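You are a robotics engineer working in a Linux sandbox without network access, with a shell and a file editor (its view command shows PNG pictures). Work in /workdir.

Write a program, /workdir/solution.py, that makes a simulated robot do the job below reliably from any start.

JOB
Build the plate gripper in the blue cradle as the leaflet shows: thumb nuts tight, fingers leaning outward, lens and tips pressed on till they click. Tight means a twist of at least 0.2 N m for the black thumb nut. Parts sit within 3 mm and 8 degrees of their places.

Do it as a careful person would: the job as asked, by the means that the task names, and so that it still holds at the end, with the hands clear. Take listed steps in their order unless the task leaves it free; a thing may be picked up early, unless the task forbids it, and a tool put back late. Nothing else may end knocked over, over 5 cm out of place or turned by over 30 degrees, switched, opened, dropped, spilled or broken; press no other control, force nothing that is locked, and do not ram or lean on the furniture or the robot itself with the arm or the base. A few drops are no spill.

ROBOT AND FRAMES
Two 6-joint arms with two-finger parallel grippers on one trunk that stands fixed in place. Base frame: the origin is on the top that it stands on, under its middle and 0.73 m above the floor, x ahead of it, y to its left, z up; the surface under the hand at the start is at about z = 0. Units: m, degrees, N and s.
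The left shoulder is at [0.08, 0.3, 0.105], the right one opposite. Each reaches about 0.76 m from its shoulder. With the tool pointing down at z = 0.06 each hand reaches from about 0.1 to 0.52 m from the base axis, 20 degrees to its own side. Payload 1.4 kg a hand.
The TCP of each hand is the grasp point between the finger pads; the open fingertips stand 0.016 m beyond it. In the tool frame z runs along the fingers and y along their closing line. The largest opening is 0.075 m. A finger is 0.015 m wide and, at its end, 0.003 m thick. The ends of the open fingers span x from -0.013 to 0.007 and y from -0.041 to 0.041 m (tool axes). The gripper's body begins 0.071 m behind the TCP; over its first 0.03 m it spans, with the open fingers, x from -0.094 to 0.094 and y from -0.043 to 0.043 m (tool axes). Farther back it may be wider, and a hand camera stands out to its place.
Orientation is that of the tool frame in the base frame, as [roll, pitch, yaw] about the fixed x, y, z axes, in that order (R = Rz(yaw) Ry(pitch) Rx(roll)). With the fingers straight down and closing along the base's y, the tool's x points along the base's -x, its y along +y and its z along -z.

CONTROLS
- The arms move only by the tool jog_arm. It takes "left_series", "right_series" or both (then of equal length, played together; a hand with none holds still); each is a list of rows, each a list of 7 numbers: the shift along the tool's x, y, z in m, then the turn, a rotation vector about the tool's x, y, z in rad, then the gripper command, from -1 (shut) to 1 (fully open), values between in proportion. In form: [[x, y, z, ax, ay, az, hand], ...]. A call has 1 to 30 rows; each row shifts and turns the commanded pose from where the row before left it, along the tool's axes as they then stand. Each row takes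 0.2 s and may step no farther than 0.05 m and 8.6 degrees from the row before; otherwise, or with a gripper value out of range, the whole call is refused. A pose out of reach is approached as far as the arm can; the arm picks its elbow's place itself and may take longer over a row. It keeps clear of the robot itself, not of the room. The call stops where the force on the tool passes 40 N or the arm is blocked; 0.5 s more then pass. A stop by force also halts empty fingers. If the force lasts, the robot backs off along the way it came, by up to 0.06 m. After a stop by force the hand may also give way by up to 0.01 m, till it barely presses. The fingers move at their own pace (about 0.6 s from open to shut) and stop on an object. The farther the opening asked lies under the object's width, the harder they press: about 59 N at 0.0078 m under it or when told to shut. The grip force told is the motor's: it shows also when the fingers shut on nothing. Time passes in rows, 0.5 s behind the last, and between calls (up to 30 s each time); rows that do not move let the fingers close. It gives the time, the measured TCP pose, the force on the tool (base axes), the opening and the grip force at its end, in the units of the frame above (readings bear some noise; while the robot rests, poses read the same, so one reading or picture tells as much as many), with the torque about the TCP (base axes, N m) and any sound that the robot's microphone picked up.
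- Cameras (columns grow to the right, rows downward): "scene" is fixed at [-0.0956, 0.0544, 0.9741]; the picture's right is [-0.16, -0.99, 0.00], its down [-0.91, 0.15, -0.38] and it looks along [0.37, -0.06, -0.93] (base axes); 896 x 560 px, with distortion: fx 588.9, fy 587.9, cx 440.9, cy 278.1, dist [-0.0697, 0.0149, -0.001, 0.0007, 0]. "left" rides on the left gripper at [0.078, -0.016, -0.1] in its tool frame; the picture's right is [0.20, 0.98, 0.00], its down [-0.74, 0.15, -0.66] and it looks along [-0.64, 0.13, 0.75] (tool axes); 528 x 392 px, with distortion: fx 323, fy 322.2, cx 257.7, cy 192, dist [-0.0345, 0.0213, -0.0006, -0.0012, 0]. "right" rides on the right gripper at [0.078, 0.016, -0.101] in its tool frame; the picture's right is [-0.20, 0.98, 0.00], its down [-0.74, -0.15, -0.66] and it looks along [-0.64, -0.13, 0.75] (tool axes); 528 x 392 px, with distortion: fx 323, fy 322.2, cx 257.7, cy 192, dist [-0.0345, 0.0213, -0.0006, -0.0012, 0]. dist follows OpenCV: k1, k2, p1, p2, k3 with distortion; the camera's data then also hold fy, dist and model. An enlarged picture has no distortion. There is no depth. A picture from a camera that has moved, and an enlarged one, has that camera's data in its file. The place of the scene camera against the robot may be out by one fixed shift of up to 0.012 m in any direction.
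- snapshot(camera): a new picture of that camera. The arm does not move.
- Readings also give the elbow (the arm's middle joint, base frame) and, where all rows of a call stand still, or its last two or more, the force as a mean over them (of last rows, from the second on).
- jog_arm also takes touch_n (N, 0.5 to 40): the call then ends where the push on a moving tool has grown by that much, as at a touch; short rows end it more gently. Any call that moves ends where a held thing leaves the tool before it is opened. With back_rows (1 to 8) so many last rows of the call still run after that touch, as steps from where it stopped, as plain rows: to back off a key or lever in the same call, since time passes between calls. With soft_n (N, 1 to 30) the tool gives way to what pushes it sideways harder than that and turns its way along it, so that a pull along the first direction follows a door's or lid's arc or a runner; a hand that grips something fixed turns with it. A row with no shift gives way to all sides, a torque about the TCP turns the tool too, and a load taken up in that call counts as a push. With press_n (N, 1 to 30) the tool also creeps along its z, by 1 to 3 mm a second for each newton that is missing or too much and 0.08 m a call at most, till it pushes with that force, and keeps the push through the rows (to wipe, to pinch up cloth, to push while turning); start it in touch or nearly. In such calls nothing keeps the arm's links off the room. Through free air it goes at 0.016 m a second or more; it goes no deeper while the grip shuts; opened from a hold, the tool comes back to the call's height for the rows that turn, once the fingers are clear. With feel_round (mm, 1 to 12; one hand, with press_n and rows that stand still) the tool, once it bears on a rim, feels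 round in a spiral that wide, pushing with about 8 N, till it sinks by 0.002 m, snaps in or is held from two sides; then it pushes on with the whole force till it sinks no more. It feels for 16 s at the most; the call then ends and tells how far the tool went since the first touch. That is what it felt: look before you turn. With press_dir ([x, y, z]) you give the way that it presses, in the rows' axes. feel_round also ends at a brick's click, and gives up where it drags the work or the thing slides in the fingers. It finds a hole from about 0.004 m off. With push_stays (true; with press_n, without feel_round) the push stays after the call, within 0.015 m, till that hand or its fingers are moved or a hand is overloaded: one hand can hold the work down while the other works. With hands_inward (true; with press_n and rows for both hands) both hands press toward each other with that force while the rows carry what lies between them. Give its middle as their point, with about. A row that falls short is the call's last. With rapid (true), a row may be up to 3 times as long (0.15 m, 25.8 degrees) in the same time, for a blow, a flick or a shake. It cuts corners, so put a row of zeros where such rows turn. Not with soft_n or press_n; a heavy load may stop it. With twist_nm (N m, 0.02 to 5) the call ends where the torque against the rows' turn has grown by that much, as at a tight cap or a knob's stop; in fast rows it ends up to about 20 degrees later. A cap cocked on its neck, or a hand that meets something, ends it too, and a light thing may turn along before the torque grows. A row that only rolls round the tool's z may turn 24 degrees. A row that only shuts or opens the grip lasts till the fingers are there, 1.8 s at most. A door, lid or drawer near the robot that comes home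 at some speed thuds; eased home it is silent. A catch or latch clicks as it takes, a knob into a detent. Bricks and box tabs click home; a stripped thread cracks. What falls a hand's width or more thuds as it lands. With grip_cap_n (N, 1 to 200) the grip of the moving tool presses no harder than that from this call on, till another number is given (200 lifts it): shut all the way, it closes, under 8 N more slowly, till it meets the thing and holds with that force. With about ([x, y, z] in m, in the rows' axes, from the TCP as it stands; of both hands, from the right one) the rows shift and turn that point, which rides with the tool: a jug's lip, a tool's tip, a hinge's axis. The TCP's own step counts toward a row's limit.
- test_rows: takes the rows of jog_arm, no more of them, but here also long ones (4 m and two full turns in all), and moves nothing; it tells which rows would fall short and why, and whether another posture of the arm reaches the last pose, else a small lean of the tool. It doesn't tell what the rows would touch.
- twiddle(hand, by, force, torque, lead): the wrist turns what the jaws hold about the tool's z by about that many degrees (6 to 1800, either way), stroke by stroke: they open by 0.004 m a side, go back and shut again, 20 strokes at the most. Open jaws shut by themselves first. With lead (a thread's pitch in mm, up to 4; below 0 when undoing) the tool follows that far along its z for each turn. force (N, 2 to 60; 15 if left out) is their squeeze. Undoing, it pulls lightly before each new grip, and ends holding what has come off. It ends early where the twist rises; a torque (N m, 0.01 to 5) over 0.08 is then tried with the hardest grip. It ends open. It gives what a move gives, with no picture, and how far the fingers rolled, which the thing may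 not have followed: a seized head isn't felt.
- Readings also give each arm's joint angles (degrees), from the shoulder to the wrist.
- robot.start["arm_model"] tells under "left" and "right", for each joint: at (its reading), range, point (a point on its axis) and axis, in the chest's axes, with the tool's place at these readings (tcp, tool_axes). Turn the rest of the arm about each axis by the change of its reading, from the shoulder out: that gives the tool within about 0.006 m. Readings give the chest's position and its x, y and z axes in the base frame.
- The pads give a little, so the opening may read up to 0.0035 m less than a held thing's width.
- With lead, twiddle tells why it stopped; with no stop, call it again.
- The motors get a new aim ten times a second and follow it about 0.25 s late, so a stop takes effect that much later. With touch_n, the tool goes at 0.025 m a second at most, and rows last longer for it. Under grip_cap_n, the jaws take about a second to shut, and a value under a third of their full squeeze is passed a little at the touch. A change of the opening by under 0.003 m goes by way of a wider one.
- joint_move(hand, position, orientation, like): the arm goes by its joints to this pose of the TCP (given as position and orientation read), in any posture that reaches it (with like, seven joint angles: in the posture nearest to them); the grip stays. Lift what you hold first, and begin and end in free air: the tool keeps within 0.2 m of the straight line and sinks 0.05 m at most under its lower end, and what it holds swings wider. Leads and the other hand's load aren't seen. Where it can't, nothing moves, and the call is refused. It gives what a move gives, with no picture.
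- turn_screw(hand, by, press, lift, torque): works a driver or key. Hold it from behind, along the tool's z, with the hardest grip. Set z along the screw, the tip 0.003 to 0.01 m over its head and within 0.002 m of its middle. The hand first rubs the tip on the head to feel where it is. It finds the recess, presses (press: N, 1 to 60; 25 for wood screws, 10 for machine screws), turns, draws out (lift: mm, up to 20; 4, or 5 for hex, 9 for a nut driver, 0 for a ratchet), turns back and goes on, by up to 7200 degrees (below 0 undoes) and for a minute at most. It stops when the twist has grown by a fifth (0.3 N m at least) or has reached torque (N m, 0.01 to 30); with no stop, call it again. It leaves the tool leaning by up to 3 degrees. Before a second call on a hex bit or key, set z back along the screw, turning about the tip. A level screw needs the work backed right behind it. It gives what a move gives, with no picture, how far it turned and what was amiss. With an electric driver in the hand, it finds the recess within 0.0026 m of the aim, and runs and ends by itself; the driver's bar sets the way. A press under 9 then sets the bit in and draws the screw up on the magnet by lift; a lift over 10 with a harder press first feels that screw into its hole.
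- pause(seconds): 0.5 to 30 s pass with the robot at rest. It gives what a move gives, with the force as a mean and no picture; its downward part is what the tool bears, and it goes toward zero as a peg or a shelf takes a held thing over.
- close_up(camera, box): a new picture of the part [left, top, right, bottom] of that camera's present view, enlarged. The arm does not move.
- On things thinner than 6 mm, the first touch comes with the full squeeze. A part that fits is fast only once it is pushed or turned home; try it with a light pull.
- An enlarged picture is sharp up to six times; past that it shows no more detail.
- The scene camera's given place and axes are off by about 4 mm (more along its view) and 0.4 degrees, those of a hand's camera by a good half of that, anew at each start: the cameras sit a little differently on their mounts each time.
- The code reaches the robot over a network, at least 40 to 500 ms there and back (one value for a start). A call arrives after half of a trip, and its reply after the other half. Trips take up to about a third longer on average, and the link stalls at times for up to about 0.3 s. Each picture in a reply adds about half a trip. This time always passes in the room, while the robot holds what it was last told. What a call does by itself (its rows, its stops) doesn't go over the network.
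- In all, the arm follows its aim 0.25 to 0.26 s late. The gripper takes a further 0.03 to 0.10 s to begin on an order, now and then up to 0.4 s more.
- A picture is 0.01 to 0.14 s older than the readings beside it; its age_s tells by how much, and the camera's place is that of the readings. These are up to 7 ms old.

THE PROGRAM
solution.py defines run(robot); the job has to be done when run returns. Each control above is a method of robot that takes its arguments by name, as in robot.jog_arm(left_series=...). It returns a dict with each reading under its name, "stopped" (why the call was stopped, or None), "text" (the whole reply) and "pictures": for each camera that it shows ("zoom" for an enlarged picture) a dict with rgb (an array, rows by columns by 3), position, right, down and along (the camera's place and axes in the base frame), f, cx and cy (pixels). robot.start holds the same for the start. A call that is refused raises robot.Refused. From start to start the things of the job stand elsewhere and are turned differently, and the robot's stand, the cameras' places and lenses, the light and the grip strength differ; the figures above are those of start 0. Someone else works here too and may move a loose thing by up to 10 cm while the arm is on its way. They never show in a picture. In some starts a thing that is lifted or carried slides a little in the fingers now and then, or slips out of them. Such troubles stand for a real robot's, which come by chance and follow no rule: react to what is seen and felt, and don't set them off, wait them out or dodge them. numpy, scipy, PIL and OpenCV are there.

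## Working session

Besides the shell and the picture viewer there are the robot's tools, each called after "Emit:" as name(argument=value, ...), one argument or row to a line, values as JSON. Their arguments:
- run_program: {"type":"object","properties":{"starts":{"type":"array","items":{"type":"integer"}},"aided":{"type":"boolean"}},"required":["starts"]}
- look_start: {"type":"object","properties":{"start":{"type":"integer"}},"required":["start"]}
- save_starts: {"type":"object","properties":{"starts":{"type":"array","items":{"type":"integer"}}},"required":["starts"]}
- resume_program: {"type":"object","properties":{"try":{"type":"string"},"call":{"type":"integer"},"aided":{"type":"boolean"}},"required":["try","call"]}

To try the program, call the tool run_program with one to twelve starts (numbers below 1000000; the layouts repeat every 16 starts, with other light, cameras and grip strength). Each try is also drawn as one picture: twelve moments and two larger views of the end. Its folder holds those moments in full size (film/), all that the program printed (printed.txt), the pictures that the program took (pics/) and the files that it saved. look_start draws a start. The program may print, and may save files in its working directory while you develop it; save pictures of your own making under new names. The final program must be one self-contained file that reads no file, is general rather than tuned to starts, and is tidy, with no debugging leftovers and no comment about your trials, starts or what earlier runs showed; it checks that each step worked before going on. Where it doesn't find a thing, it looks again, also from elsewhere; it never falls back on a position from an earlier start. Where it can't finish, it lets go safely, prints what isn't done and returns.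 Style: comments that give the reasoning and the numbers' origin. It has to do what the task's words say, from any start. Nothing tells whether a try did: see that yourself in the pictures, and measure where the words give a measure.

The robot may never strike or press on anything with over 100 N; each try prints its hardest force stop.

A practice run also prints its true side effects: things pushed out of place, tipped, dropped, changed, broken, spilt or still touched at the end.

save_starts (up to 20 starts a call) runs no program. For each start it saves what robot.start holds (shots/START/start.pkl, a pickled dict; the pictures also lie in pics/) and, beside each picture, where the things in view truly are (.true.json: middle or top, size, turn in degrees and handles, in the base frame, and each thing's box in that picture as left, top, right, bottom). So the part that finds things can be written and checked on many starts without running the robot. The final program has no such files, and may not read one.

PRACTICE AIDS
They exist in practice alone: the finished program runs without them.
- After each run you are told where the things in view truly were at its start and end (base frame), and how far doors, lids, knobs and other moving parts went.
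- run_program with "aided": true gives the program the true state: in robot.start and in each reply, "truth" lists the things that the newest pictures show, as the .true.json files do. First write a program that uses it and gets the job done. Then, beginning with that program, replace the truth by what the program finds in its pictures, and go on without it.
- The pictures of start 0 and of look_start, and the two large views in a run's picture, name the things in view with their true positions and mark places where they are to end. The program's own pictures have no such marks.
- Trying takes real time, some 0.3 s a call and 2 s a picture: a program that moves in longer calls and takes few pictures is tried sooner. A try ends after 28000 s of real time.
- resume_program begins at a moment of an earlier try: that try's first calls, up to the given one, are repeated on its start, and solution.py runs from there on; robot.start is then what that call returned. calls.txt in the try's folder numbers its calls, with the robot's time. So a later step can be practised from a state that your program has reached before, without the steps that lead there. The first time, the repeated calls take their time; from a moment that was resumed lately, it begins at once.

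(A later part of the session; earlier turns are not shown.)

```bash
cd /workdir; cat src/i_survey.py src/j_plan.py
```

```text
from h_room import *  # build: skip


# ----------------------------------------------------------------------------
# Getting to know the table: the cradle, the arms' errors, the leaflet, the parts
# ----------------------------------------------------------------------------

SWEEP = (-105, -70, -35, 0, PARKED)  # the hand hides 36 degrees of a picture that is 78 wide
FOUND = .42  # true fits score 0.5 to 0.8, fits on other things under 0.4
ON_TABLE = loose(15, 1.5, .7, 15)
TALLEST = max(kind.height for kind in KINDS.values())


def blobs(mask, least):
    """The connected patches of a mask, largest first."""
    n, label, stats, _ = cv2.connectedComponentsWithStats(mask.astype(np.uint8))
    return [label == i for i in 1 + np.argsort(-stats[1:, 4]) if stats[i, 4] >= least]


def middle_of(patch):
    return np.argwhere(patch).mean(0)[::-1]


def turned(kind, spot):
    """Upright poses at a spot, in steps of yaw that move the part's ends by some 7 mm."""
    step = 5 if kind.shape.radius > .06 else 15
    poses = flat(0, 0, np.arange(0, kind.period or 1, step) * DEG)
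    return shifted(poses, spot * [1, 1, 0] - (poses[:, :3, :3] @ kind.shape.centre) * [1, 1, 0])


def coloured(view, kind, T, hiders=()):
    """The share of the part's pixels that have its colour."""
    masks = colours(view)
    inside = view.mask([(kind.shape, T)], -1) & masks["free"] & ~view.mask(hiders)
    return masks[kind.colour][inside].mean() if inside.any() else 0.0


class Surveyor(Room):
    def __init__(self, robot):
        super().__init__([Arm(robot, hand) for hand in BASES])
        self.sightings, self.views = [], []

    def travel(self, arm, goal, held=None, skip=()):
        if not arm.synced:
            arm.sync()
        if np.abs(goal - arm.q).max() > 1.5 * DEG:
            width = arm.width if held else max(arm.width, arm.aim)
            arm.follow(between(arm, arm.q, goal) if self.leaflet is None else self.route(arm, goal, width, held, skip))

    def park(self, arm):
        self.travel(arm, stance(arm, PARKED))

    def find_mount(self, arm):
        """Where the camera really sits on the hand, from its picture of the open fingers."""
        view = arm.look(move(arm.tool, hand_points(FULL_OPENING)[:60, :3]))
        view.place(arm.told_mount, [])
        shape = jaws(round(arm.width, 4))
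        shift, _ = slide(view, shape, np.eye(4), 45)
        start = pose(p=view.camera[:3, :2] @ shift * .125 / view.f)  # the fingers are 0.125 m from the lens
        T, score, _ = fit([view], shape, start, loose(2.5, 2.5, .25, .25), (8, 5, 3, 2, 1.3, .9), anchor=np.eye(4))
        if score > .33:  # half of the fingers' edges are black on black
            arm.mount = inv(T) @ arm.told_mount
        return score > .33

    def sight_cradle(self, view):
        """Look for the blue cradle in a wide view, and measure it in a close-up."""
        for patch in blobs(colours(view)["blue"], 900)[:2]:
            spot = view.ground(middle_of(patch), .015)
            poses = flat(spot[0], spot[1], np.arange(0, 180, 5) * DEG)
            T, score, _ = search(view, CRADLE, poses, .07, loose(30, 20, 4, 10))
            if score > FOUND and Edges(view, CRADLE, T).seen > .5 and abs(T[2, 3]) < .05:
                return self.measure_cradle(view.arm, T, loose(5, 5, 1, 1))
        return False

    def measure_cradle(self, arm, guess, prior):
        view = arm.look(move(guess, CRADLE.corners))
        T, score, H = search(view, CRADLE, [guess], .025, prior)
        if score < FOUND:
            return False
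        if self.cradle is None:
            self.cradle = flat(T[0, 3], T[1, 3], yaw_of(T))
        if abs(wrap(yaw_of(T) - yaw_of(self.cradle))) > np.pi / 2:
            T = T @ flat(0, 0, np.pi)
        self.learn(view, T, H)
        return True

    def learn(self, view, cradle, information):
        self.sightings.append(Sighting(view, cradle, information))
        before, self.cradle = self.cradle, calibrate(self.arms, self.sightings, self.cradle)
        for part in self.parts:
            if part.seat:
                part.T = self.cradle @ inv(before) @ part.T

    def map_table(self):
        table, pale = (ground_map([view.renew() for view in self.views], colour) for colour in ("table", "pale"))
        self.leaflet, match = find_leaflet(self.views, table, pale)
        if match < .5:
            raise Trouble("the leaflet, which the arms must keep clear of, is not to be seen")
        bare = cv2.morphologyEx((table > pale / 2).astype(np.uint8), cv2.MORPH_OPEN, np.ones((4, 4)))
        cells = GRID[blobs(cv2.dilate(bare, np.ones((3, 3))), 1)[0]]
        cells = cells[move(inv(self.leaflet), cells)[:, 0] < STAND_DEPTH + .02]  # the leaflet stands by the wall
        self.outline = ConvexHull(cv2.approxPolyDP(
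            cv2.convexHull(cells[:, :2].astype(np.float32)), CELL, True)[:, 0]).equations

    def calibrate_arm(self, arm, count=7):
        """See the cradle from postures that differ as much as possible."""
        Q = self.viewpoints(arm, move(self.cradle, CRADLE.centre), (.2, .26, .33, .42), 0)
        chosen = [arm.q]
        for _ in range(count if len(Q) else 0):
            apart = np.linalg.norm((Q[:, None] - chosen) * [2, 1.5, 1, 1, 1.5, .5], axis=2).min(1)
            chosen.append(Q[apart.argmax()])
        for q in sorted(chosen[1:], key=lambda q: q[5]):
            try:
                self.travel(arm, q)
            except Trouble:
                continue
            self.measure_cradle(arm, self.cradle, loose(10, 10, 2, 2))
        self.park(arm)

    def survey(self):
        for arm in self.arms:
            self.travel(arm, stance(arm, -20))
            mounted = self.find_mount(arm)
            for azimuth in SWEEP:
                arm.aim = 0.0 if mounted else FULL_OPENING
                self.travel(arm, stance(arm, azimuth))
                if not mounted:
                    mounted = self.find_mount(arm)
                    arm.grip(0.0)
                self.views.append(arm.look())
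                self.sight_cradle(self.views[-1])
        if self.cradle is None:
            raise Trouble("the blue cradle is not to be seen")
        self.map_table()
        self.floor = TALLEST
        for arm in self.arms:
            self.calibrate_arm(arm)
        self.map_table()
        self.find_parts(self.views)

    def on_table(self, points):
        """Which points lie over the part of the table where things can stand."""
        u = move(inv(self.leaflet), points)
        ok = (points[..., :2] @ self.outline[:, :2].T + self.outline[:, 2]).max(-1) < -.01
        ok &= (u[..., 0] < -.004) | (np.abs(u[..., 1]) > BOARD_WIDTH / 2 + .004)
        for base in BASES.values():
            ok &= (np.abs(points - base)[..., :2] > BASE_PLATE).any(-1)
        return ok & (np.linalg.norm(points[..., :2] - POLE[0, :2], axis=-1) > .06)

    def strangers(self, view, colour):
        """Patches of a colour on the table that no known thing accounts for: (size in m, pixel, whole)."""
        masks = colours(view)
        ground = view.ground(np.dstack(np.meshgrid(*map(np.arange, view.rgb.shape[1::-1]))))
        if "room" not in view.cache:
            view.cache["room"] = self.on_table(ground) & (np.linalg.norm(ground - view.eye, axis=2) < .85)
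            for ball in np.r_[POLE, [[*base[:2], z, .05] for base in BASES.values() for z in (.02, .08, .14)]]:
                ray = unit(ground - view.eye)
                view.cache["room"] &= np.linalg.norm(np.cross(ball[:3] - view.eye, ray), axis=2) > ball[3]
        mask = masks[colour] & view.cache["room"] & ~view.mask(self.solids(), 5 if colour == "plain" else 3)
        if colour == "plain":
            mask = cv2.morphologyEx(mask.astype(np.uint8), cv2.MORPH_CLOSE, np.ones((3, 3)))
        mask = cv2.morphologyEx(mask.astype(np.uint8), cv2.MORPH_OPEN, np.ones((5, 5) if colour == "plain" else (3, 3)))
        border = cv2.dilate(np.pad(~masks["free"][2:-2, 2:-2], 2, constant_values=True).astype(np.uint8), np.ones((5, 5)))
        found = []
        for patch in blobs(mask, 25)[:12]:
            u = middle_of(patch)
            scale = np.linalg.norm(view.ground(u) - view.eye) / view.f
            found.append((np.sqrt(patch.sum()) * scale, u, not border[patch].any()))
        return found

    def identify(self, view, kinds, pixel, reach):
        """The kind that fits best at a pixel: (score, part)."""
        best = (0.0, None)
        for kind in kinds:
            poses = turned(kind, view.ground(pixel, kind.shape.centre[2]))
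            T, score, _ = search(view, kind.shape, poses, reach * kind.shape.radius + .004, ON_TABLE)
            if coloured(view, kind, T) > .4 and Edges(view, kind.shape, T).seen > .45 and self.is_free(kind, T):
                best = max(best, (score, Part(kind, T, score)), key=lambda b: b[0])
        view.forget()
        return best

    def is_free(self, kind, T, skip=(), room=-.003):
        """Whether a part could stand there without sticking in another."""
        points = move(T, kind.shape.P[::4])
        things = [(CRADLE_BLOCKS, self.cradle)] + [(p.kind.blocks, p.T) for p in self.parts if p not in skip]
        return self.on_table(move(T, kind.shape.centre)) and all(
            block_distance(points, block, U).min() > room for blocks, U in things for block in blocks
            if np.linalg.norm(U[:2, 3] - T[:2, 3]) < .25)

    def missing(self, name):
        return NEEDED[name] - sum(p.kind.name == name for p in self.parts)

    def find_parts(self, views):
        """Add the parts that the views show and that are not known yet; the easiest to tell come first."""
        groups = (["slider"], ["disc"], ["lens"], ["tip"], ["housing", "cover"], ["motor"], ["nut"], ["finger"])
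        for names in groups:
            tried = set()
            while any(self.missing(name) > 0 for name in names):
                kinds = [KINDS[name] for name in names if self.missing(name) > 0]
                low, high = KINDS[names[0]].patch
                candidates = [(not whole, np.linalg.norm(view.ground(u) - view.eye), i, tuple(u.round()))
                              for i, view in enumerate(views) for size, u, whole in self.strangers(view, kinds[0].colour)
                              if low < size / MM < high]
                results = []
                for cut, _, i, u in sorted(c for c in candidates if c[2:] not in tried):
                    results.append(self.identify(views[i], kinds, np.array(u), .9 if cut else .6))
                    if results[-1][0] < FOUND:
                        tried.add((i, u))
                    elif results[-1][0] > FOUND + .13 and not cut:
                        break
                score, part = max(results + [(0, None)], key=lambda r: r[0])
                if score < FOUND:
                    break
                self.parts.append(part)
from i_survey import *  # build: skip


# ----------------------------------------------------------------------------
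# Choosing a hand and a grasp that suit both where a part is and where it goes
# ----------------------------------------------------------------------------

HOVER = 8 * MM  # over the first touch, for the first look at a seat
TAKE_GAPS, LEAVE_GAPS = (7 * MM, 4.5 * MM, 2.5 * MM), (3.5 * MM, 2 * MM)  # between each open jaw and the part


class Plan:
    """target is the part's pose at its destination; opening and release are the widths at both ends."""

    def __init__(self, cost, arm, part, grasp, opening, target, release):
        self.cost, self.arm, self.part, self.grasp = cost, arm, part, grasp
        self.opening, self.target, self.release = opening, target, release


class Planner(Surveyor):
    def ratings(self, arm, part, T, grasps, gaps, lift):
        """For each grasp of the part at the pose T: its cost (infinite if it cannot be done) and opening."""
        tools = T @ np.array([g.G for g in grasps])
        Q = arm.solve(shifted(tools[:, None], np.r_[0, np.linspace(.004, lift, 4)][:, None] * EZ), 4 * DEG)
        widths = np.array([g.width for g in grasps])
        costs, openings = np.full(len(grasps), np.inf), widths.copy()
        reachable = ~np.isnan(Q).any((1, 2))
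        for width, space in itertools.product(set(widths), gaps):
            i = np.flatnonzero(reachable & (widths == width) & (costs > .3))
            opening = min(width + 2 * space, FULL_OPENING)
            room = self.clearance(arm, Q[i, 1:], opening, skip=[part], floor=-1).reshape(-1, 4).min(1)
            own = self.clearance(arm, Q[i, 0], opening, skip=[part], also=[(part.kind.blocks, T)], floor=0)
            cost = (np.maximum(6 - room / MM, 0) / 3) ** 2 + (gaps[0] - space) / (4 * MM)
            better = (room > 1.2 * MM) & (own > .7 * MM) & (cost < costs[i])
            costs[i[better]], openings[i[better]] = cost[better], opening
        # A stretched arm is soft, and a joint near its end leaves no room for corrections.
        read = np.nan_to_num(Q) - arm.errors[0]
        spare = np.minimum(read - LIMITS[:, 0], LIMITS[:, 1] - read).min((1, 2)) / DEG
        radius = np.linalg.norm(tools[:, :2, 3] - arm.base[:2], axis=1)
        costs += (np.maximum(10 - spare, 0) / 8) ** 2 + (np.maximum(radius - .35, 0) / .2) ** 2
        return costs + (read[:, 0, 4] / (70 * DEG)) ** 2 + (read[:, 0, 5] / (250 * DEG)) ** 2, openings

    def takings(self, arm, part, T):
        return self.ratings(arm, part, T, part.kind.grasps, TAKE_GAPS, part.kind.height + .004)

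    def leavings(self, arm, part, T, mounting):
        """The best grasp of each family for leaving the part at T: family -> (cost, grasp, opening)."""
        kind = part.kind
        grasps = [g for g in kind.grasps if g.fits or not mounting]
        costs, openings = self.ratings(arm, part, T, grasps, LEAVE_GAPS, max(kind.clear + HOVER, .02))
        best = {}
        for i in np.argsort(-costs):
            if costs[i] < np.inf:
                best[grasps[i].family] = costs[i] + grasps[i].cost, grasps[i], openings[i]
        if mounting and kind.name == "nut":  # it needs room for strokes of half a turn: twelve headings
            for family, (cost, grasp, opening) in best.items():
                count = sum(c < np.inf for g, c in zip(grasps, costs) if g.family == family)
                best[family] = cost + (max(13 - count, 0) / 4) ** 2, grasp, opening
        return best

    def plans(self, arm, part, takings, T, leavings):
        plans = []
        for grasp, cost, opening in zip(part.kind.grasps, *takings):
            if cost < np.inf and grasp.family in leavings:
                more, last, release = leavings[grasp.family]
                plans.append(Plan(cost * .6 + more, arm, part, grasp, opening, T @ last.G @ inv(grasp.G), release))
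        return plans

    def plan(self, part, seat):
        """The best way to the seat, or else to a free spot from which there is a good one: (plan, is direct)."""
        takings = {arm: self.takings(arm, part, level(part.T)) for arm in self.arms}
        at_seat = {arm: self.leavings(arm, part, seat, True) for arm in self.arms}

        def cheapest(plans):
            return min(plans, key=lambda plan: plan.cost, default=Plan(np.inf, *[None] * 6))

        direct = cheapest(p for arm in self.arms for p in self.plans(arm, part, takings[arm], seat, at_seat[arm]))
        best = (direct.cost, direct, True)
        enough = DETOUR + 1 + min([way[0] for ways in at_seat.values() for way in ways.values()], default=np.inf)
        for i, T in enumerate(self.spots(part) if direct.cost > enough else []):
            first = cheapest(p for arm in self.arms if takings[arm][0].min() < np.inf
                             for p in self.plans(arm, part, takings[arm], T, self.leavings(arm, part, T, False)))
            if first.cost < np.inf:
                second = cheapest(p for arm in self.arms if at_seat[arm]
                                  for p in self.plans(arm, part, self.takings(arm, part, T), seat, at_seat[arm]))
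                best = min(best, (DETOUR + .3 * first.cost + second.cost, first, False), key=lambda b: b[0])
            if best[0] < enough + i / 4:  # the longer the search, the less choosy
                break
        if best[0] == np.inf:
            raise Trouble("neither hand can bring the %s to its place" % part.kind.title)
        return best[1:]

    def spots(self, part):
        """Poses on bare table, with 25 mm round the part, the handiest first."""
        spots = GRID[::8, ::8].reshape(-1, 3)
        radii = np.sort([np.linalg.norm(spots - arm.base, axis=1) for arm in self.arms], 0)
        order = np.abs(radii[0] - .28) + .6 * np.maximum(radii[1] - .42, 0)
        order += .15 * np.linalg.norm(spots - part.T[:3, 3], axis=1)
        turns = itertools.cycle(np.arange(0, 360, 15)[np.arange(24) * 7 % 24] * DEG)
        poses = (flat(*spots[i, :2], next(turns)) for i in np.argsort(order)[:150] for _ in range(2))
        free = (T for T in poses if self.on_table(move(T, 1.4 * part.kind.shape.corners)).all()
                and self.is_free(part.kind, T, [part], .025))
        return itertools.islice(free, 40)


DETOUR = 3.5  # the cost of putting a part down on the way
```

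```bash
cd /workdir; cat src/k_hand.py
```

```text
from j_plan import *  # build: skip


# ----------------------------------------------------------------------------
# Finding a part again, taking it up and putting it down
# ----------------------------------------------------------------------------

STILL_THERE = .33  # the score that confirms a part where it is expected
LOOK_HEIGHT = .045  # from here the camera sees past the jaws to what they will take


def around(shape, T, margin):
    """Points that frame a shape in a picture."""
    return (move(T, shape.corners[::3])[:, None] + margin * np.r_[np.eye(3), -np.eye(3)]).reshape(-1, 3)


class Load:
    """A part in a hand. H is its pose in the tool frame; score is how well it fitted there."""

    def __init__(self, arm, part, H, score):
        self.arm, self.part, self.kind, self.H, self.score = arm, part, part.kind, H, score

    @property
    def T(self):
        return self.arm.tool @ self.H


class Handler(Planner):
    load = None

    def use(self, arm):
        for other in self.arms:
            if other is not arm:
                self.park(other)

    def go(self, arm, T):
        """Travel to a pose of the tool, or as near to its lean as the arm gets."""
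        goal = self.reach(arm, T)[0]
        if np.isnan(goal).any():
            raise Trouble("the %s hand cannot reach that far" % arm.hand)
        load = self.load
        self.travel(arm, goal, load and (load.kind, load.H), [load.part] if load else [])

    def refresh(self, view):
        """Forget the loose parts that are not where they were, and look for all that are missing."""
        for part in [p for p in self.parts if not p.seat]:
            shape, others, distance = part.kind.shape, self.solids([part]), np.linalg.norm(part.T[:3, 3] - view.eye)
            if distance < .4 and Edges(view, shape, part.T, others).seen > .7:
                T, score, _ = search(view, shape, [part.T], .015, ON_TABLE, others)
                if score < STILL_THERE or coloured(view, part.kind, T, others) < .3:
                    log("gone", part.kind.name, part.T[:3, 3], score, coloured(view, part.kind, T, others))  # build: skip
                    show(view, [(shape, T)], "gone")  # build: skip
                    self.parts.remove(part)
                elif score > FOUND and distance < .28:
                    part.T = T
        self.find_parts([view])
        view.forget()

    def look_at(self, spot):
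        """Take a wide view and a close-up of a spot, from the handiest posture that has not been used yet."""
        options = []
        for arm in self.arms:
            Q = self.viewpoints(arm, spot, (.2, .27, .35, .45), 0)
            eyes = (forward(arm.base, Q) @ arm.mount)[:, :3, 3]
            sight = eyes - spot
            cost = np.abs(Q - arm.q).sum(1) / 8 + np.abs(Q[:, 4]) + 8 * np.linalg.norm(sight, axis=1) - unit(sight)[:, 2]
            for view in self.views:
                cost += 2 * (np.linalg.norm(eyes - view.eye, axis=1) < .06)
            for shape, T in self.solids():
                cost += 3 * shape.hides(move(inv(T), eyes), move(inv(T), spot + .01 * EZ))
            options += zip(cost, itertools.repeat(arm), Q)
        for _, arm, q in sorted(options, key=lambda option: option[0])[:12:3]:
            try:
                self.use(arm)
                arm.aim = 0.0
                self.travel(arm, q)
            except Trouble:
                continue
            self.views.append(arm.look())
            self.refresh(self.views[-1])
            show(self.views[-1], self.solids(), "lookat")  # build: skip
            if self.lacking():
                self.find_parts([arm.look(spot + .06 * np.r_[np.eye(3), -np.eye(3)])])
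            return

    def lacking(self):
        return [kind for kind in KINDS.values() if self.missing(kind.name) > 0]

    def hunt(self, looks, spots=()):
        """Look for the missing parts: at the spots given, at patches of their colour, then at what was seen least.

        Till all are found, any place may hold the tallest of them, and the hands keep above that.
        """
        visited = []
        for _ in range(looks):
            if not self.lacking():
                break
            self.floor = max(kind.height for kind in self.lacking())
            patches = [(not whole, view.ground(u, kind.height / 2)) for view in self.views[::-1] for kind in self.lacking()
                       for size, u, whole in self.strangers(view, kind.colour) if kind.patch[0] < size / MM < kind.patch[1]]
            spots = list(spots) + [spot for _, spot in sorted(patches, key=lambda patch: patch[0])]
            spots = [s for s in spots if all(np.linalg.norm(s - v) > .04 for v in visited)]
            unseen = (ground_map(self.views, "table") == 0) & self.on_table(GRID)
            unseen &= np.linalg.norm(GRID - self.cradle[:3, 3], axis=2) < .55
            for v in visited:
                unseen &= np.linalg.norm(GRID - v, axis=2) > .07
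            unseen = cv2.GaussianBlur(unseen.astype(np.float32), (0, 0), .03 / CELL)
            visited.append(spots[0] if spots else GRID[np.unravel_index(unseen.argmax(), unseen.shape)])
            log("hunt", [k.name for k in self.lacking()], visited[-1], len(spots))  # build: skip
            self.look_at(visited[-1])
            spots = ()
        self.floor = 0.0

    def locate(self, arm, part):
        """Measure a part on the table in a close-up; False if it is not there."""
        kind, others = part.kind, self.solids([part])
        view = arm.look(around(kind.shape, part.T, .008))
        poses = [level(part.T)] + list(turned(kind, move(part.T, kind.shape.centre))) * bool(kind.period)
        T, score, _ = search(view, kind.shape, poses, .01, loose(10, .8, .3, 10), others)
        log("locate", kind.name, six(gap(part.T, kind.twin(T, part.T))), score)  # build: skip
        show(view, [(kind.shape, T)], "locate")  # build: skip
        if score > STILL_THERE:
            part.T = kind.twin(level(T, T[2, 3]), part.T)
        return score > STILL_THERE

    def take(self, plan):
        """Grip the part. False if it was not where the plan had it."""
        arm, part, kind, G = plan.arm, plan.part, plan.part.kind, plan.grasp.G
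        planned = part.T
        self.use(arm)
        arm.aim = plan.opening
        self.go(arm, shifted(planned @ G, max(LOOK_HEIGHT, kind.height + .004) * EZ))
        self.refresh(arm.look())
        if part in self.parts and not self.locate(arm, part):
            self.parts.remove(part)
        if part not in self.parts or np.abs(move(part.T, kind.ends) - move(planned, kind.ends)).max() > .004:
            return False
        goal = part.T @ G
        over = kind.height + .004 - (goal[2, 3] - TIP_Z)
        space = (plan.opening - plan.grasp.width) / MM / 2
        arm.settle(shifted(goal, over * EZ), np.zeros(3), (space / 2.5, 4, 1.5, 3))
        arm.follow(arm.line(shifted(goal, .001 * EZ), 5 * MM))
        arm.settle(goal, np.zeros(3), (1.2, .9, .8, min(2, 2 * kind.swing / DEG)))
        log("at grasp", six(gap(goal, arm.tool)), arm.force)  # build: skip
        if arm.tool[2, 3] - goal[2, 3] > .003:
            raise Trouble("the jaws came down on something beside the %s" % kind.title)
        H = inv(arm.tool) @ part.T
        H = shifted(H, -move(H, G[:3, 3])[1] * EY)  # the jaws bring it to their middle
        arm.grip(0.0)
        log("gripped", arm.width / MM, plan.grasp.width / MM, arm.reply[arm.hand + "_finger_force"])  # build: skip
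        if not -.005 < arm.width - plan.grasp.width < .003:
            raise Trouble("the jaws closed to %.0f mm on the %s" % (arm.width / MM, kind.title))
        view = arm.look(around(kind.shape, arm.tool @ H, .004))
        T, score, _ = fit([view], kind.shape, view.tool @ H, loose(1, .5, .7, 2), (8, 5, 3, 2, 1.3, .9), self.solids([part]))
        log("in hand", six(gap(view.tool @ H, T)), score)  # build: skip
        show(view, [(kind.shape, T), (jaws(round(arm.width, 4)), view.tool)], "hand")  # build: skip
        self.load = Load(arm, part, inv(view.tool) @ T, score)
        arm.weight, arm.burden = kind.weight, move(self.load.H, kind.shape.centre)
        return True

    def watch_load(self, views, hiders):
        """Measure the part in the hand again: it may have slid, or swung about the closing line."""
        load, tool = self.load, views[0].tool
        shape, before = load.kind.shape, tool @ load.H
        T, score, _ = fit(views, shape, before, loose(.4, .4, .7, 1), hiders=hiders)
        if score < .85 * load.score or np.abs(move(T, shape.corners) - move(before, shape.corners)).max() > .8 * MM:
            for down, swing in itertools.product((0, .002, .005), (0, -5, 5, -12, 12)):
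                start = shifted(tool @ pose(spin(1, swing * DEG)) @ load.H, -down * EZ)
                other, better, _ = fit(views, shape, start, loose(2, 3, 5, 3), (8, 5, 3, 2, 1.3, .9), hiders)
                if better > score + .03:
                    T, score = other, better
        log("load", six(gap(before, T)), score, load.score)  # build: skip
        if score < .55 * load.score:
            raise Trouble("the %s has shifted in the jaws" % load.kind.title)
        load.H = inv(tool) @ T

    def let_go(self, opening):
        """Open, and rise till the fingertips are over the part and the camera sees it."""
        arm, part = self.load.arm, self.load.part
        part.T, self.load = self.load.T, None
        arm.release(opening)
        top = part.T[2, 3] + part.kind.height + .008 - (arm.tool[2, 3] - TIP_Z)
        path = self.rise(arm, arm.q, max(top, .03))
        if path is None:
            raise Trouble("the %s hand cannot rise from the %s" % (arm.hand, part.kind.title))
        arm.follow(finer(path))

    def set_down(self, plan):
        load, arm = self.load, plan.arm
        self.go(arm, shifted(plan.target, .02 * EZ) @ inv(load.H))
        self.watch_load([arm.look(around(load.kind.shape, load.T, .006))], [])
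        arm.follow(arm.line(shifted(plan.target, -.001 * EZ) @ inv(load.H), 3 * MM))
        self.let_go(plan.release)
        plan.part.T = level(plan.part.T)


def finer(path):
    """The path with a posture put in between each two."""
    return [q for a, b in zip(path, path[1:]) for q in ((a + b) / 2, b)]
```

```bash
cd /workdir; cat src/l_build.py; cat dev/hook.py dev/ld.py
```

```text
from k_hand import *  # build: skip


# ----------------------------------------------------------------------------
# Fitting parts together
# ----------------------------------------------------------------------------

ASSEMBLY = loose(2, 1, .3, .4)  # how well a calibrated arm knows where the cradle is
PITCH = 1 * MM  # of the studs' thread
TWIST = .45  # N m: twice what is asked, as the reading may be off by 0.15


class Builder(Handler):
    def sight_assembly(self, views, guess, prior, hiders):
        """The cradle's pose in the views, from its edges and those of all that is mounted on it."""
        members = [(CRADLE, np.eye(4))] + [(p.kind.shape, inv(self.cradle) @ p.T) for p in self.mounted()]
        return fit(views, members, guess, prior, (5, 2.5, 1.4, .9), hiders)

    def sight_seat(self, views, seat, cradle, hiders):
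        """The seat's pose. The part below has some play, so its own edges have the last word."""
        shift = cradle @ inv(self.cradle)
        if seat.below is None:
            return cradle @ seat.offset
        others = [(shape, shift @ T) for shape, T in self.solids([seat.below])]
        T, score, _ = fit(views, seat.below.kind.shape, shift @ seat.below.T, loose(.4, .15, .5, .7), (3, 2, 1.3, .9),
                          others + hiders)
        log("  below", six(gap(shift @ seat.below.T, T)), score)  # build: skip
        return T @ seat.offset

    def align(self, plan, seat, aim):
        """Bring the load to 4 mm over the mouth of its fit, by sight. Returns its pose when seated.

        aim is added to where the seat is seen.
        """
        load, arm, kind = self.load, plan.arm, self.load.kind
        cradle, prior = self.cradle, ASSEMBLY
        hover = shifted(plan.target, (kind.clear + HOVER) * EZ)
        if kind.shape.radius > .06:  # it would hide what it goes on, so that is first seen from one side
            side = hover[:3, 1] * np.sign(hover[:3, 1] @ (arm.base - hover[:3, 3]))
            self.go(arm, shifted(hover, .055 * side + .015 * EZ) @ inv(load.H))
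            view = arm.look()
            cradle, score, information = self.sight_assembly([view], cradle, prior, [(kind.shape, load.T)])
            log("  aside", six(gap(self.cradle, cradle)), score)  # build: skip
            show(view, [(s, cradle @ inv(self.cradle) @ T) for s, T in self.solids()] + [(kind.shape, load.T)], "aside")  # build: skip
            prior = loose(.7, .4, .15, .15)
        self.go(arm, cradle @ inv(self.cradle) @ hover @ inv(load.H))
        for attempt in range(7):
            frame = np.r_[around(kind.shape, load.T, .006), around(kind.shape, plan.target, .006)]
            views = [arm.look(frame)] + ([arm.look()] if attempt == 0 and kind.shape.radius < .06 else [])
            self.watch_load(views[:1], [])
            held = [(kind.shape, views[0].tool @ load.H)]
            cradle, score, _ = self.sight_assembly(views, cradle, prior, held)
            log("  assembly", six(gap(self.cradle, cradle)), score)  # build: skip
            if score < .25:
                raise Trouble("the place for the %s is not to be made out" % kind.title)
            prior = loose(.5, .2, .08, .12)
            target = shifted(self.sight_seat(views, seat, cradle, held), aim)
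            target = kind.twin(level(target, target[2, 3]), plan.target)
            show(views[0], held + [(s, cradle @ inv(self.cradle) @ T) for s, T in self.solids([load.part])], "align")  # build: skip
            # The last 4 mm are gone by the shoulder alone, which leaves the other joints where they are.
            q = arm.line(shifted(target, kind.entry * EZ) @ inv(load.H))[-1]
            goal, foot = forward(arm.base, q + self.dip(q, -4 * MM)), load.H[:3, 3]
            tolerance = np.array([.5, 2, min(1.5, 1.2 * kind.swing / DEG), .45 * kind.swing / DEG])
            log("  off", six(gap(goal @ load.H, load.T)))  # build: skip
            if attempt == 6 or attempt and arm.within(goal, foot, (1.1 + .2 * attempt) * tolerance):
                return target
            if kind.clear > kind.entry and not attempt:
                arm.settle(shifted(goal, (kind.clear - kind.entry + .002) * EZ), foot, 2.5 * tolerance)
            arm.settle(goal, foot, tolerance, 8)

    def dip(self, q, depth):
        """The turn of the shoulder that lowers the load by so much."""
        arm = self.load.arm
        return np.eye(6)[1] * depth / -jacobian(arm.base, q, (forward(arm.base, q) @ self.load.H)[:3, 3])[2, 1]

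    def press(self, goal, force, cone=0.0, rows=4, way=-EZ):
        """Push the load to a pose with a force that leans by cone and circles, and ease off.

        A lean under the parts' friction cannot slide the load off a flat rim, but it works it down a chamfer.
        """
        load, arm = self.load, self.load.arm
        t = np.arange(1, rows + 1)
        sway = cone * np.minimum(t / 5, 1) * np.minimum((rows - t) / 3, 1)
        forces = force * np.minimum(t / 3, 1)[:, None] * (way + np.c_[np.cos(t * .7), np.sin(t * .7), 0 * t] * sway[:, None])
        path = [blend(load.T, goal, min(1.5 * i / rows, 1)) @ flat(0, 0, 2.5 * s * load.kind.swing * np.sin(i * 1.1))
                for i, s in zip(t, sway)]
        arm.follow(list(inverse(arm.base, np.array(path) @ inv(load.H))), forces, load.H[:3, 3], ease=False)
        log("  pressed", six(gap(goal, load.T)), arm.force, arm.clicked)  # build: skip
        arm.follow([arm.q] * 2, np.outer([force / 2, 1], way), load.H[:3, 3], ease=False)

    def insert(self, target):
        """Lower the load into its fit, as far as a light push takes it. Returns its height over the seat."""
        load, arm, kind = self.load, self.load.arm, self.load.kind

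        def height():
            return load.T[2, 3] - target[2, 3]

        for _ in range(3):
            arm.shove(self.dip(arm.q, height() - kind.entry + 2 * MM))
            log("  dipped", six(gap(target, load.T)), arm.force, arm.clicked)  # build: skip
            if height() < kind.entry + .5 * MM:
                break
        if height() > kind.entry - 2.5 * MM:
            self.press(shifted(target, (kind.entry - 2 * MM) * EZ), 5, .45, 24)
            log("  coned", six(gap(target, load.T)), arm.force, arm.clicked)  # build: skip
        for force in (2, 5):
            if kind.rest + .8 * MM < height() < kind.entry - 1.5 * MM and not arm.clicked:
                self.press(shifted(target, (kind.rest - MM) * EZ), force, .3, 16)
                log("  pushed", six(gap(target, load.T)), arm.force, arm.clicked)  # build: skip
        return height()

    def snap(self, target, seat):
        """Press harder and harder till the load clicks home.

        A finger sits loosely and tips over under a push beside its foot, so the push aims at the foot.
        """
        load, arm = self.load, self.load.arm
        way = unit((seat.below.T - self.pose_of(seat))[:3, 3] * [.7, .7, 1])
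        for force in (11, 17, 23, 29):
            if not arm.clicked:
                self.press(level(target, load.T[2, 3]), force, .1, 10, way)
                log("  snap", force, six(gap(target, load.T)), arm.clicked)  # build: skip
        if not arm.clicked:
            raise Trouble("the %s does not click" % load.kind.title)
        self.press(target, 2)

    def arc(self, arm, T, step):
        """The postures that turn the tool about the upright through T, in steps, as far as it can go."""
        turns = flat(0, 0, step * np.arange(1, int(np.pi / abs(step)) + 1))
        Q = arm.solve(T @ turns @ inv(T) @ arm.tool, 5 * DEG)
        free = self.clearance(arm, Q, .042, skip=[self.load.part]) > 1.5 * MM
        return list(Q[:np.argmin(np.r_[free, False])])

    def screw(self, plan, target):
        """Run the nut down stroke by stroke, clockwise from above, and tighten it.

        Once it bears on the cover its twist grows by 0.0125 N m a degree, and the jaws slip at 0.9 N m.
        """
        load, arm, kind = self.load, plan.arm, self.load.kind
        turned = 0.0

        def twist():
            return arm.reply[arm.hand + "_ft_torque"][2]

        while turned < 2.2 * np.pi * (kind.rest + 3 * MM) / PITCH:
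            axis, roll = level(load.T, load.T[2, 3]), arm.q[5]
            try:
                stroke = self.arc(arm, axis, -6.8 * DEG)
                if stroke:
                    arm.follow(stroke, np.tile(-2 * EZ, (len(stroke), 1)), load.H[:3, 3], False, twist_nm=.2)
            except Trouble as trouble:
                if "torque" not in str(trouble):
                    raise
            if not arm.synced or twist() > .2:
                lead = arm.command - arm.holding(arm.q)
                for q in self.arc(arm, axis, -4 * DEG)[:12]:
                    arm.send([arm.holding(q) + lead] * 2)
                    log("   twist", twist(), arm.q[5] / DEG)  # build: skip
                    if twist() > TWIST:
                        return
                arm.aim = .042
                arm.grip(.042)
                arm.sync()
            turned += arm.q[5] - roll
            log("  stroke", turned / DEG, six(gap(target, load.T))[:3], twist(), arm.width / MM)  # build: skip
            arm.release(.042)
            nut = shifted(target, max(kind.rest - turned / (2 * np.pi) * PITCH, 0) * EZ)
            arm.follow(self.arc(arm, axis, 6.8 * DEG))
            view = arm.look(around(kind.shape, nut, .008))
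            T, score, _ = search(view, kind.shape, [nut], .006, loose(4, .15, .3, 10))
            log("   nut", six(gap(nut, T))[:3], score)  # build: skip
            show(view, [(kind.shape, T)], "nut")  # build: skip
            if score < STILL_THERE:
                raise Trouble("the %s is not on its stud" % kind.title)
            T = kind.twin(level(T, nut[2, 3]), arm.tool @ inv(plan.grasp.G))
            arm.settle(T @ plan.grasp.G, np.zeros(3), (1.5, 1.3, 2, 10), 5)
            load.H = inv(arm.tool) @ T
            arm.grip(0.0)
        raise Trouble("the %s does not get tight" % kind.title)

    def inspect(self, arm, part, seat):
        """Measure a part that was let go on its seat, and note it as mounted if it sits there."""
        kind = part.kind
        part.T, part.seat = kind.twin(self.pose_of(seat), part.T), seat
        views = [arm.look(around(kind.shape, part.T, .008)), arm.look()]
        cradle, score, information = self.sight_assembly(views, self.cradle, ASSEMBLY, [])
        log("  inspect assembly", six(gap(self.cradle, cradle)), score)  # build: skip
        shift = cradle @ inv(self.cradle)
        expected, others = shift @ part.T, [(shape, shift @ T) for shape, T in self.solids([part])]
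        T, seated, _ = fit(views[:1], kind.shape, expected, loose(.7, .2, .3, 2), (5, 3, 2, 1.3, .9), others)
        U, raised, _ = max((fit(views[:1], kind.shape, shifted(expected, z * EZ), loose(.5, 2, 2, 3), hiders=others)
                            for z in np.linspace(.003, kind.entry, 4)), key=lambda f: f[1])
        log("  inspect", six(gap(expected, T)), seated, six(gap(expected, U)), raised)  # build: skip
        show(views[0], others + [(kind.shape, T)], "inspect")  # build: skip
        part.T = level(inv(shift) @ T, part.T[2, 3])
        if score > FOUND:
            self.learn(views[1], cradle, information)
        return seated > STILL_THERE and (raised < seated + .05 or U[2, 3] - expected[2, 3] < .002)

    def mount(self, kind, seat):
        """One go at filling a seat; True if a part now sits there."""
        self.hunt(kind)
        T = self.pose_of(seat)
        part = min((p for p in self.parts if p.kind is kind and not p.seat), key=lambda p: np.linalg.norm(p.T[:3, 3] - T[:3, 3]))
        plan, direct = self.plan(part, T)
        log("plan", kind.name, plan.arm.hand, plan.grasp.family, direct, plan.cost, plan.opening / MM, plan.release / MM)  # build: skip
        if not self.take(plan):
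            return False
        if not direct:
            self.set_down(plan)
            return False
        self.fit_in(plan, seat)
        self.let_go(plan.release)
        log("INSPECTED", self.inspect(plan.arm, part, seat))  # build: skip
        return True

    def recover(self):
        load = self.load
        if load:
            arm = load.arm
            spot = load.T[:3, 3] * [1, 1, 0]
            log("recover", load.kind.name, load.T[:3, 3], arm.width / MM)  # build: skip
            show(arm.look(), [(load.kind.shape, load.T)], "recover")  # build: skip
            if arm.width > .004:
                raise SystemExit
            self.load, arm.weight = None, 0.0
            self.parts.remove(load.part)
            arm.sync()
            arm.follow(self.rise(arm, arm.q, .06))
            show(self.look_at(spot), self.solids(), "lost")  # build: skip
        for arm in self.arms:
            if not arm.synced:
                arm.sync()
                arm.follow(self.rise(arm, arm.q, .04))

    def fit_in(self, plan, seat):
        load, arm, kind = self.load, plan.arm, self.load.kind
        aim = np.zeros(3)
        for _ in range(4):
            target = self.align(plan, seat, aim)
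            hook.save(self, "aligned")  # build: skip
            if kind.name in hook.STOP: raise SystemExit  # build: skip
            arm.clicked = False
            height = self.insert(target)
            if height < kind.rest + 1.5 * MM or kind.rest and arm.clicked:
                break
            # It rests on the rim. A camera errs along its line of sight, and the height shows by how much.
            sight = move(arm.tool, arm.mount[:3, 3]) - target[:3, 3]
            if height > kind.entry - 1.5 * MM:
                aim = aim + sight / sight[2] * np.clip(height - kind.entry, -2 * MM, 2 * MM)
            arm.follow(arm.line(shifted(target, (kind.clear + .004) * EZ) @ inv(load.H), 3 * MM))
        else:
            raise Trouble("the %s does not go into its place" % kind.title)
        if kind.name == "nut":
            self.screw(plan, target)
        elif kind.rest:
            self.snap(target, seat)

    def seats(self, kind):
        belows = [None] if kind.below == "cradle" else [p for p in self.mounted() if p.kind.name == kind.below]
        return [Seat(below, offset) for below in belows for offset in kind.seats
                if not any(p.kind is kind and p.seat.below is below and np.allclose(p.seat.offset, offset) for p in self.mounted())]

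    def build(self):
        for kind in KINDS.values():
            for seat in self.seats(kind):
                for attempt in range(10):
                    try:
                        if self.mount(kind, seat):
                            break
                    except Trouble as trouble:
                        log("TROUBLE", trouble)  # build: skip
                        hook.save(self, "trouble")  # build: skip
                        if "not to be found" in str(trouble) or "neither" in str(trouble): raise  # build: skip
                        self.recover()
                else:
                    raise Trouble("the %s is not mounted" % kind.title)
                hook.save(self, kind.name)  # build: skip
        for arm in self.arms:
            self.park(arm)
"""development only: logs calls, saves and loads states"""
import pickle,time,os,json,sys,copy,io
import numpy as np, cv2
STOP=(); PROXY=None; SHOW=True; SAVE=True; DUMP=True
np.set_printoptions(precision=2,suppress=True,linewidth=200)
KEYS={'pictures','left_mean force','right_mean force',"left joints allow a turn about the tool's z of","right joints allow a turn about the tool's z of"}
class Proxy:
    def __init__(s,robot):
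        global PROXY; PROXY=s
        s._r=robot; s.start=robot.start; s.Refused=robot.Refused; s.n=0; s.t=0; s.k0=False
    def __getattr__(s,k):
        if k.startswith('_'): raise AttributeError(k)
        f=getattr(s._r,k)
        def g(**a):
            r=f(**a); s.n+=1; s.t=r.get('time_s',s.t)
            if k!='close_up':
                with open('replies.txt','a') as o: o.write(json.dumps([s.n,k,{x:y for x,y in r.items() if x not in('pictures','text','truth')}],default=str)+'\n')
            new=[x for x in r if x not in KEYS and k!='close_up']; KEYS.update(new)
            if s.k0 and new: log('NEWKEYS',{x:str(r[x])[:150] for x in new})
            s.k0|=k!='close_up'
            if r.get('heard'): log('HEARD',r['heard'])
            if r.get('stopped'): log('STOPPED',r['stopped'][:110])
            return r
        return g
def six(x): return np.r_[x[:3]*1e3,np.degrees(x[3:])]
def log(*a):
    t=' '.join('%.2f'%x if isinstance(x,(float,np.floating)) else str(x) for x in a)
    if PROXY is None: print(t); return
    with open('log.txt','a') as o: o.write('%d %.0f %s\n'%(PROXY.n,PROXY.t,t))
def show(view,things,tag):
    if not SHOW: return
    from c_vision import Edges
    im=cv2.resize((255*(view.rgb/255.)**.7).astype(np.uint8),None,fx=1.5,fy=1.5,interpolation=cv2.INTER_CUBIC)
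    for i,th in enumerate(things):
        for p in (Edges(view,*th,[t for t in things if t is not th]).u+.5)*1.5-.5: cv2.circle(im,(int(round(p[0]*8)),int(round(p[1]*8))),6,[(0,255,0),(255,0,255),(0,255,255)][min(i,2)],-1,cv2.LINE_AA,3)
    if PROXY and DUMP:
        from g_kinds import KINDS
        from d_parts import CRADLE
        names={id(k.shape):k.name for k in KINDS.values()}; names[id(CRADLE)]='cradle'
        os.makedirs('vw',exist_ok=True)
        pickle.dump(dict(png=cv2.imencode('.png',view.rgb)[1],f=view.f,c=view.c,camera=view.camera,tool=view.tool,width=view.arm.width,things=[(names.get(id(s)),T) for s,T in things]),open('vw/%03d_%s.pkl'%(PROXY.n,tag),'wb'))
    d='ov' if PROXY else '/workdir/pics/ov'; os.makedirs(d,exist_ok=True); cv2.imwrite('%s/%03d_%s.jpg'%(d,PROXY.n if PROXY else len(os.listdir(d)),tag),im[...,::-1])
class P(pickle.Pickler):
    def persistent_id(s,o):
        n=type(o).__name__
        if n=='Kind': return 'K'+o.name
        if n=='Proxy': return 'P'
    def reducer_override(s,o):
        if type(o).__name__=='HandView': return (remake,(),{k:v for k,v in o.__dict__.items() if k not in('cache','F')},None,None,setview)
        return NotImplemented
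def remake():
    from e_arm import HandView
    return HandView.__new__(HandView)
def setview(v,d):
    from c_vision import OPPONENT
    v.__dict__.update(d); v.cache={}
class U(pickle.Unpickler):
    def persistent_load(s,k):
        from g_kinds import KINDS
        return PROXY if k=='P' else KINDS[k[1:]]
def save(job,name):
    if not SAVE or PROXY is None: return
    with open('s%03d_%s.pkl'%(PROXY.n,name),'wb') as f: P(f).dump(job)
def load(path):
    job=U(open(path,'rb')).load()
    for a in job.arms:
        if not hasattr(a,'lags'): a.lags=np.radians(np.outer([1,-1],[.45,.8,.9,.65,.7,.55])); a.last_way=np.zeros(6); a.last_lag=np.zeros(6)
        a.__dict__.setdefault('clicked',False)
        if not hasattr(a,'weight'): a.weight=0.; a.burden=np.zeros(3)
        if 'read' not in a.__dict__:
            from a_kin import inverse,read_pose; a.read=inverse(a.told_base,read_pose(a.reply,a.hand))
    from a_kin import level
    for p in job.mounted(): p.T=level(p.T,job.pose_of(p.seat)[2,3])
    if PROXY: PROXY.n=int(os.path.basename(path)[1:4])
    return job
def moved(arm,path):
    if PROXY is None: return
    with open('moves.pkl','ab') as f: pickle.dump(dict(n=PROXY.n,t=PROXY.t,h=arm.hand,path=np.array(path),read=arm.read,q=arm.q,force=arm.force,torque=arm.reply[arm.hand+'_ft_torque'],stopped=arm.reply['stopped'],width=arm.width),f)
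def moves(path):
    out=[]
    with open(path,'rb') as f:
        while True:
            try: out.append(pickle.load(f))
            except EOFError: return out
import sys,glob,pickle,time; sys.path[:0]=['/workdir/src','/workdir/dev']
from l_build import *
import hook
def ld(p): return hook.load(sorted(glob.glob('/workdir/runs/'+p))[0])
```

```bash
cd /workdir; ls runs | tail -12; for s in 1 2 4 6 7; do echo == $s; grep -E "plan|TROUB|STOPPED|HEARD|gone|hunt|recover|Error" runs/029_start$s/log.txt | cut -c1-150 | tail -22; done
```

```text
023_start0
024_start0
025_start0
026_start0
027_start0
028_start0
029_start1
029_start2
029_start4
029_start5
029_start6
029_start7
== 1
62 151 plan motor left (0, 8, 0) True 0.13 42.00 35.00
89 234 plan housing right (0, 8, 0) True 0.20 66.00 59.00
116 298 plan disc left (0, 8, 90) True 0.34 46.00 39.00
140 354 plan slider left (0, 8, 180) True 0.06 30.00 23.00
165 405 plan slider right (1, 8, 90) True 0.23 28.00 21.00
170 423 plan slider right (1, 8, 90) True 0.23 28.00 21.00
203 484 plan cover right (0, 8, 165) True 0.02 36.00 29.00
206 493 plan cover right (0, 8, 165) True 0.02 36.00 29.00
239 557 plan nut left (0, 8, 0) True 0.02 39.00 32.00
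346 851 STOPPED stopped in row 21 (left hand): the torque grew by the amount asked; the commanded pose is now the measured one
355 862 plan nut left (0, 24, 0) True 1.98 39.00 32.00
    self.fit_in(plan, seat)
    self.screw(plan, target)
IndexError: list index out of range
== 2
60 148 plan motor left (0, 8, 0) True 0.13 42.00 35.00
88 232 plan housing right (0, 8, 0) True 0.16 66.00 59.00
92 247 plan housing right (0, 8, 0) True 0.17 66.00 59.00
129 321 plan disc left (0, 0, 90) True 0.19 46.00 39.00
133 338 plan disc left (0, 0, 90) True 1.13 37.00 39.00
160 389 plan slider left (1, 8, 270) True 0.25 28.00 21.00
186 444 plan slider left (1, 8, 90) True 0.52 28.00 21.00
208 493 plan cover right (0, 8, 90) True 0.07 36.00 29.00
212 506 plan cover right (0, 8, 90) True 0.07 36.00 29.00
241 564 plan nut left (0, 8, 0) True 0.01 39.00 32.00
343 856 STOPPED stopped in row 20 (left hand): the torque grew by the amount asked; the commanded pose is now the measured one
353 868 plan nut left (0, 16, 0) True 1.70 39.00 32.00
357 880 plan nut left (0, 16, 0) True 1.72 39.00 32.00
520 1243 TROUBLE the left hand cannot reach that far
520 1243 recover nut [ 0.3  -0.11  0.07] 41.90
    self.fit_in(plan, seat)
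    self.screw(plan, target)
    arm.settle(T @ plan.grasp.G, np.zeros(3), (1.5, 1.3, 2, 10), 5)
    self.recover()
  File "/workdir/src/l_build.py", line 225, in recover
== 4
61 137 plan motor left (0, 8, 0) True 0.08 42.00 35.00
69 181 STOPPED stopped in row 9 (left hand): the held thing left the tool; the commanded pose is now the measured one
69 181 TROUBLE stopped in row 9 (left hand): the held thing left the tool; the commanded pose is now the measured one
69 181 recover motor [0.22 0.16 0.07] 0.10
74 188 plan motor left (0, 8, 0) True 0.07 42.00 35.00
99 232 plan housing right (0, 8, 0) True 0.09 66.00 59.00
115 269 STOPPED stopped in row 11 (right hand): the held thing left the tool; the commanded pose is now the measured one
115 269 TROUBLE stopped in row 11 (right hand): the held thing left the tool; the commanded pose is now the measured one
115 269 recover housing [0.19 0.08 0.09] 0.00
120 275 plan housing right (0, 8, 0) True 0.10 66.00 59.00
158 342 hunt disc [0.15 0.28 0.01] 1
    self.hunt(kind)
  File "/workdir/src/k_hand.py", line 95, in hunt
IndexError: index 0 is out of bounds for axis 1 with size 0
== 6
497 1087 plan lens left (0, 16, 0) True 0.56 36.00 29.00
502 1102 plan lens left (0, 16, 0) True 0.78 36.00 29.00
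537 1160 HEARD snap
544 1167 plan finger right (0, 8, 0) True 0.16 38.00 31.00
575 1231 plan finger right (0, 32, 0) False 2.09 38.00 31.00
578 1247 plan finger right (0, 32, 0) False 2.11 38.00 31.00
594 1290 plan finger left (0, 16, 0) True 0.48 38.00 31.00
612 1331 TROUBLE the jaws came down on something beside the finger
612 1331 plan finger left (0, 16, 0) True 0.49 38.00 31.00
630 1361 TROUBLE the jaws came down on something beside the finger
630 1361 plan finger left (0, 16, 0) True 0.49 38.00 31.00
647 1390 TROUBLE the jaws came down on something beside the finger
647 1390 plan finger left (0, 16, 0) True 0.49 38.00 31.00
665 1419 TROUBLE the jaws came down on something beside the finger
665 1419 plan finger left (0, 16, 0) True 0.49 38.00 31.00
682 1448 TROUBLE the jaws came down on something beside the finger
682 1448 plan finger left (0, 16, 0) True 0.49 38.00 31.00
700 1478 TROUBLE the jaws came down on something beside the finger
700 1478 plan finger left (0, 16, 0) True 0.49 38.00 31.00
718 1510 TROUBLE the jaws came down on something beside the finger
718 1510 plan finger left (0, 16, 0) True 0.49 38.00 31.00
736 1540 TROUBLE the jaws came down on something beside the finger
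== 7
62 138 hunt motor [0.06 0.18 0.03] 5
64 159 hunt motor [0.06 0.22 0.03] 7
    self.hunt(kind)
  File "/workdir/src/k_hand.py", line 95, in hunt
IndexError: index 0 is out of bounds for axis 1 with size 0
```

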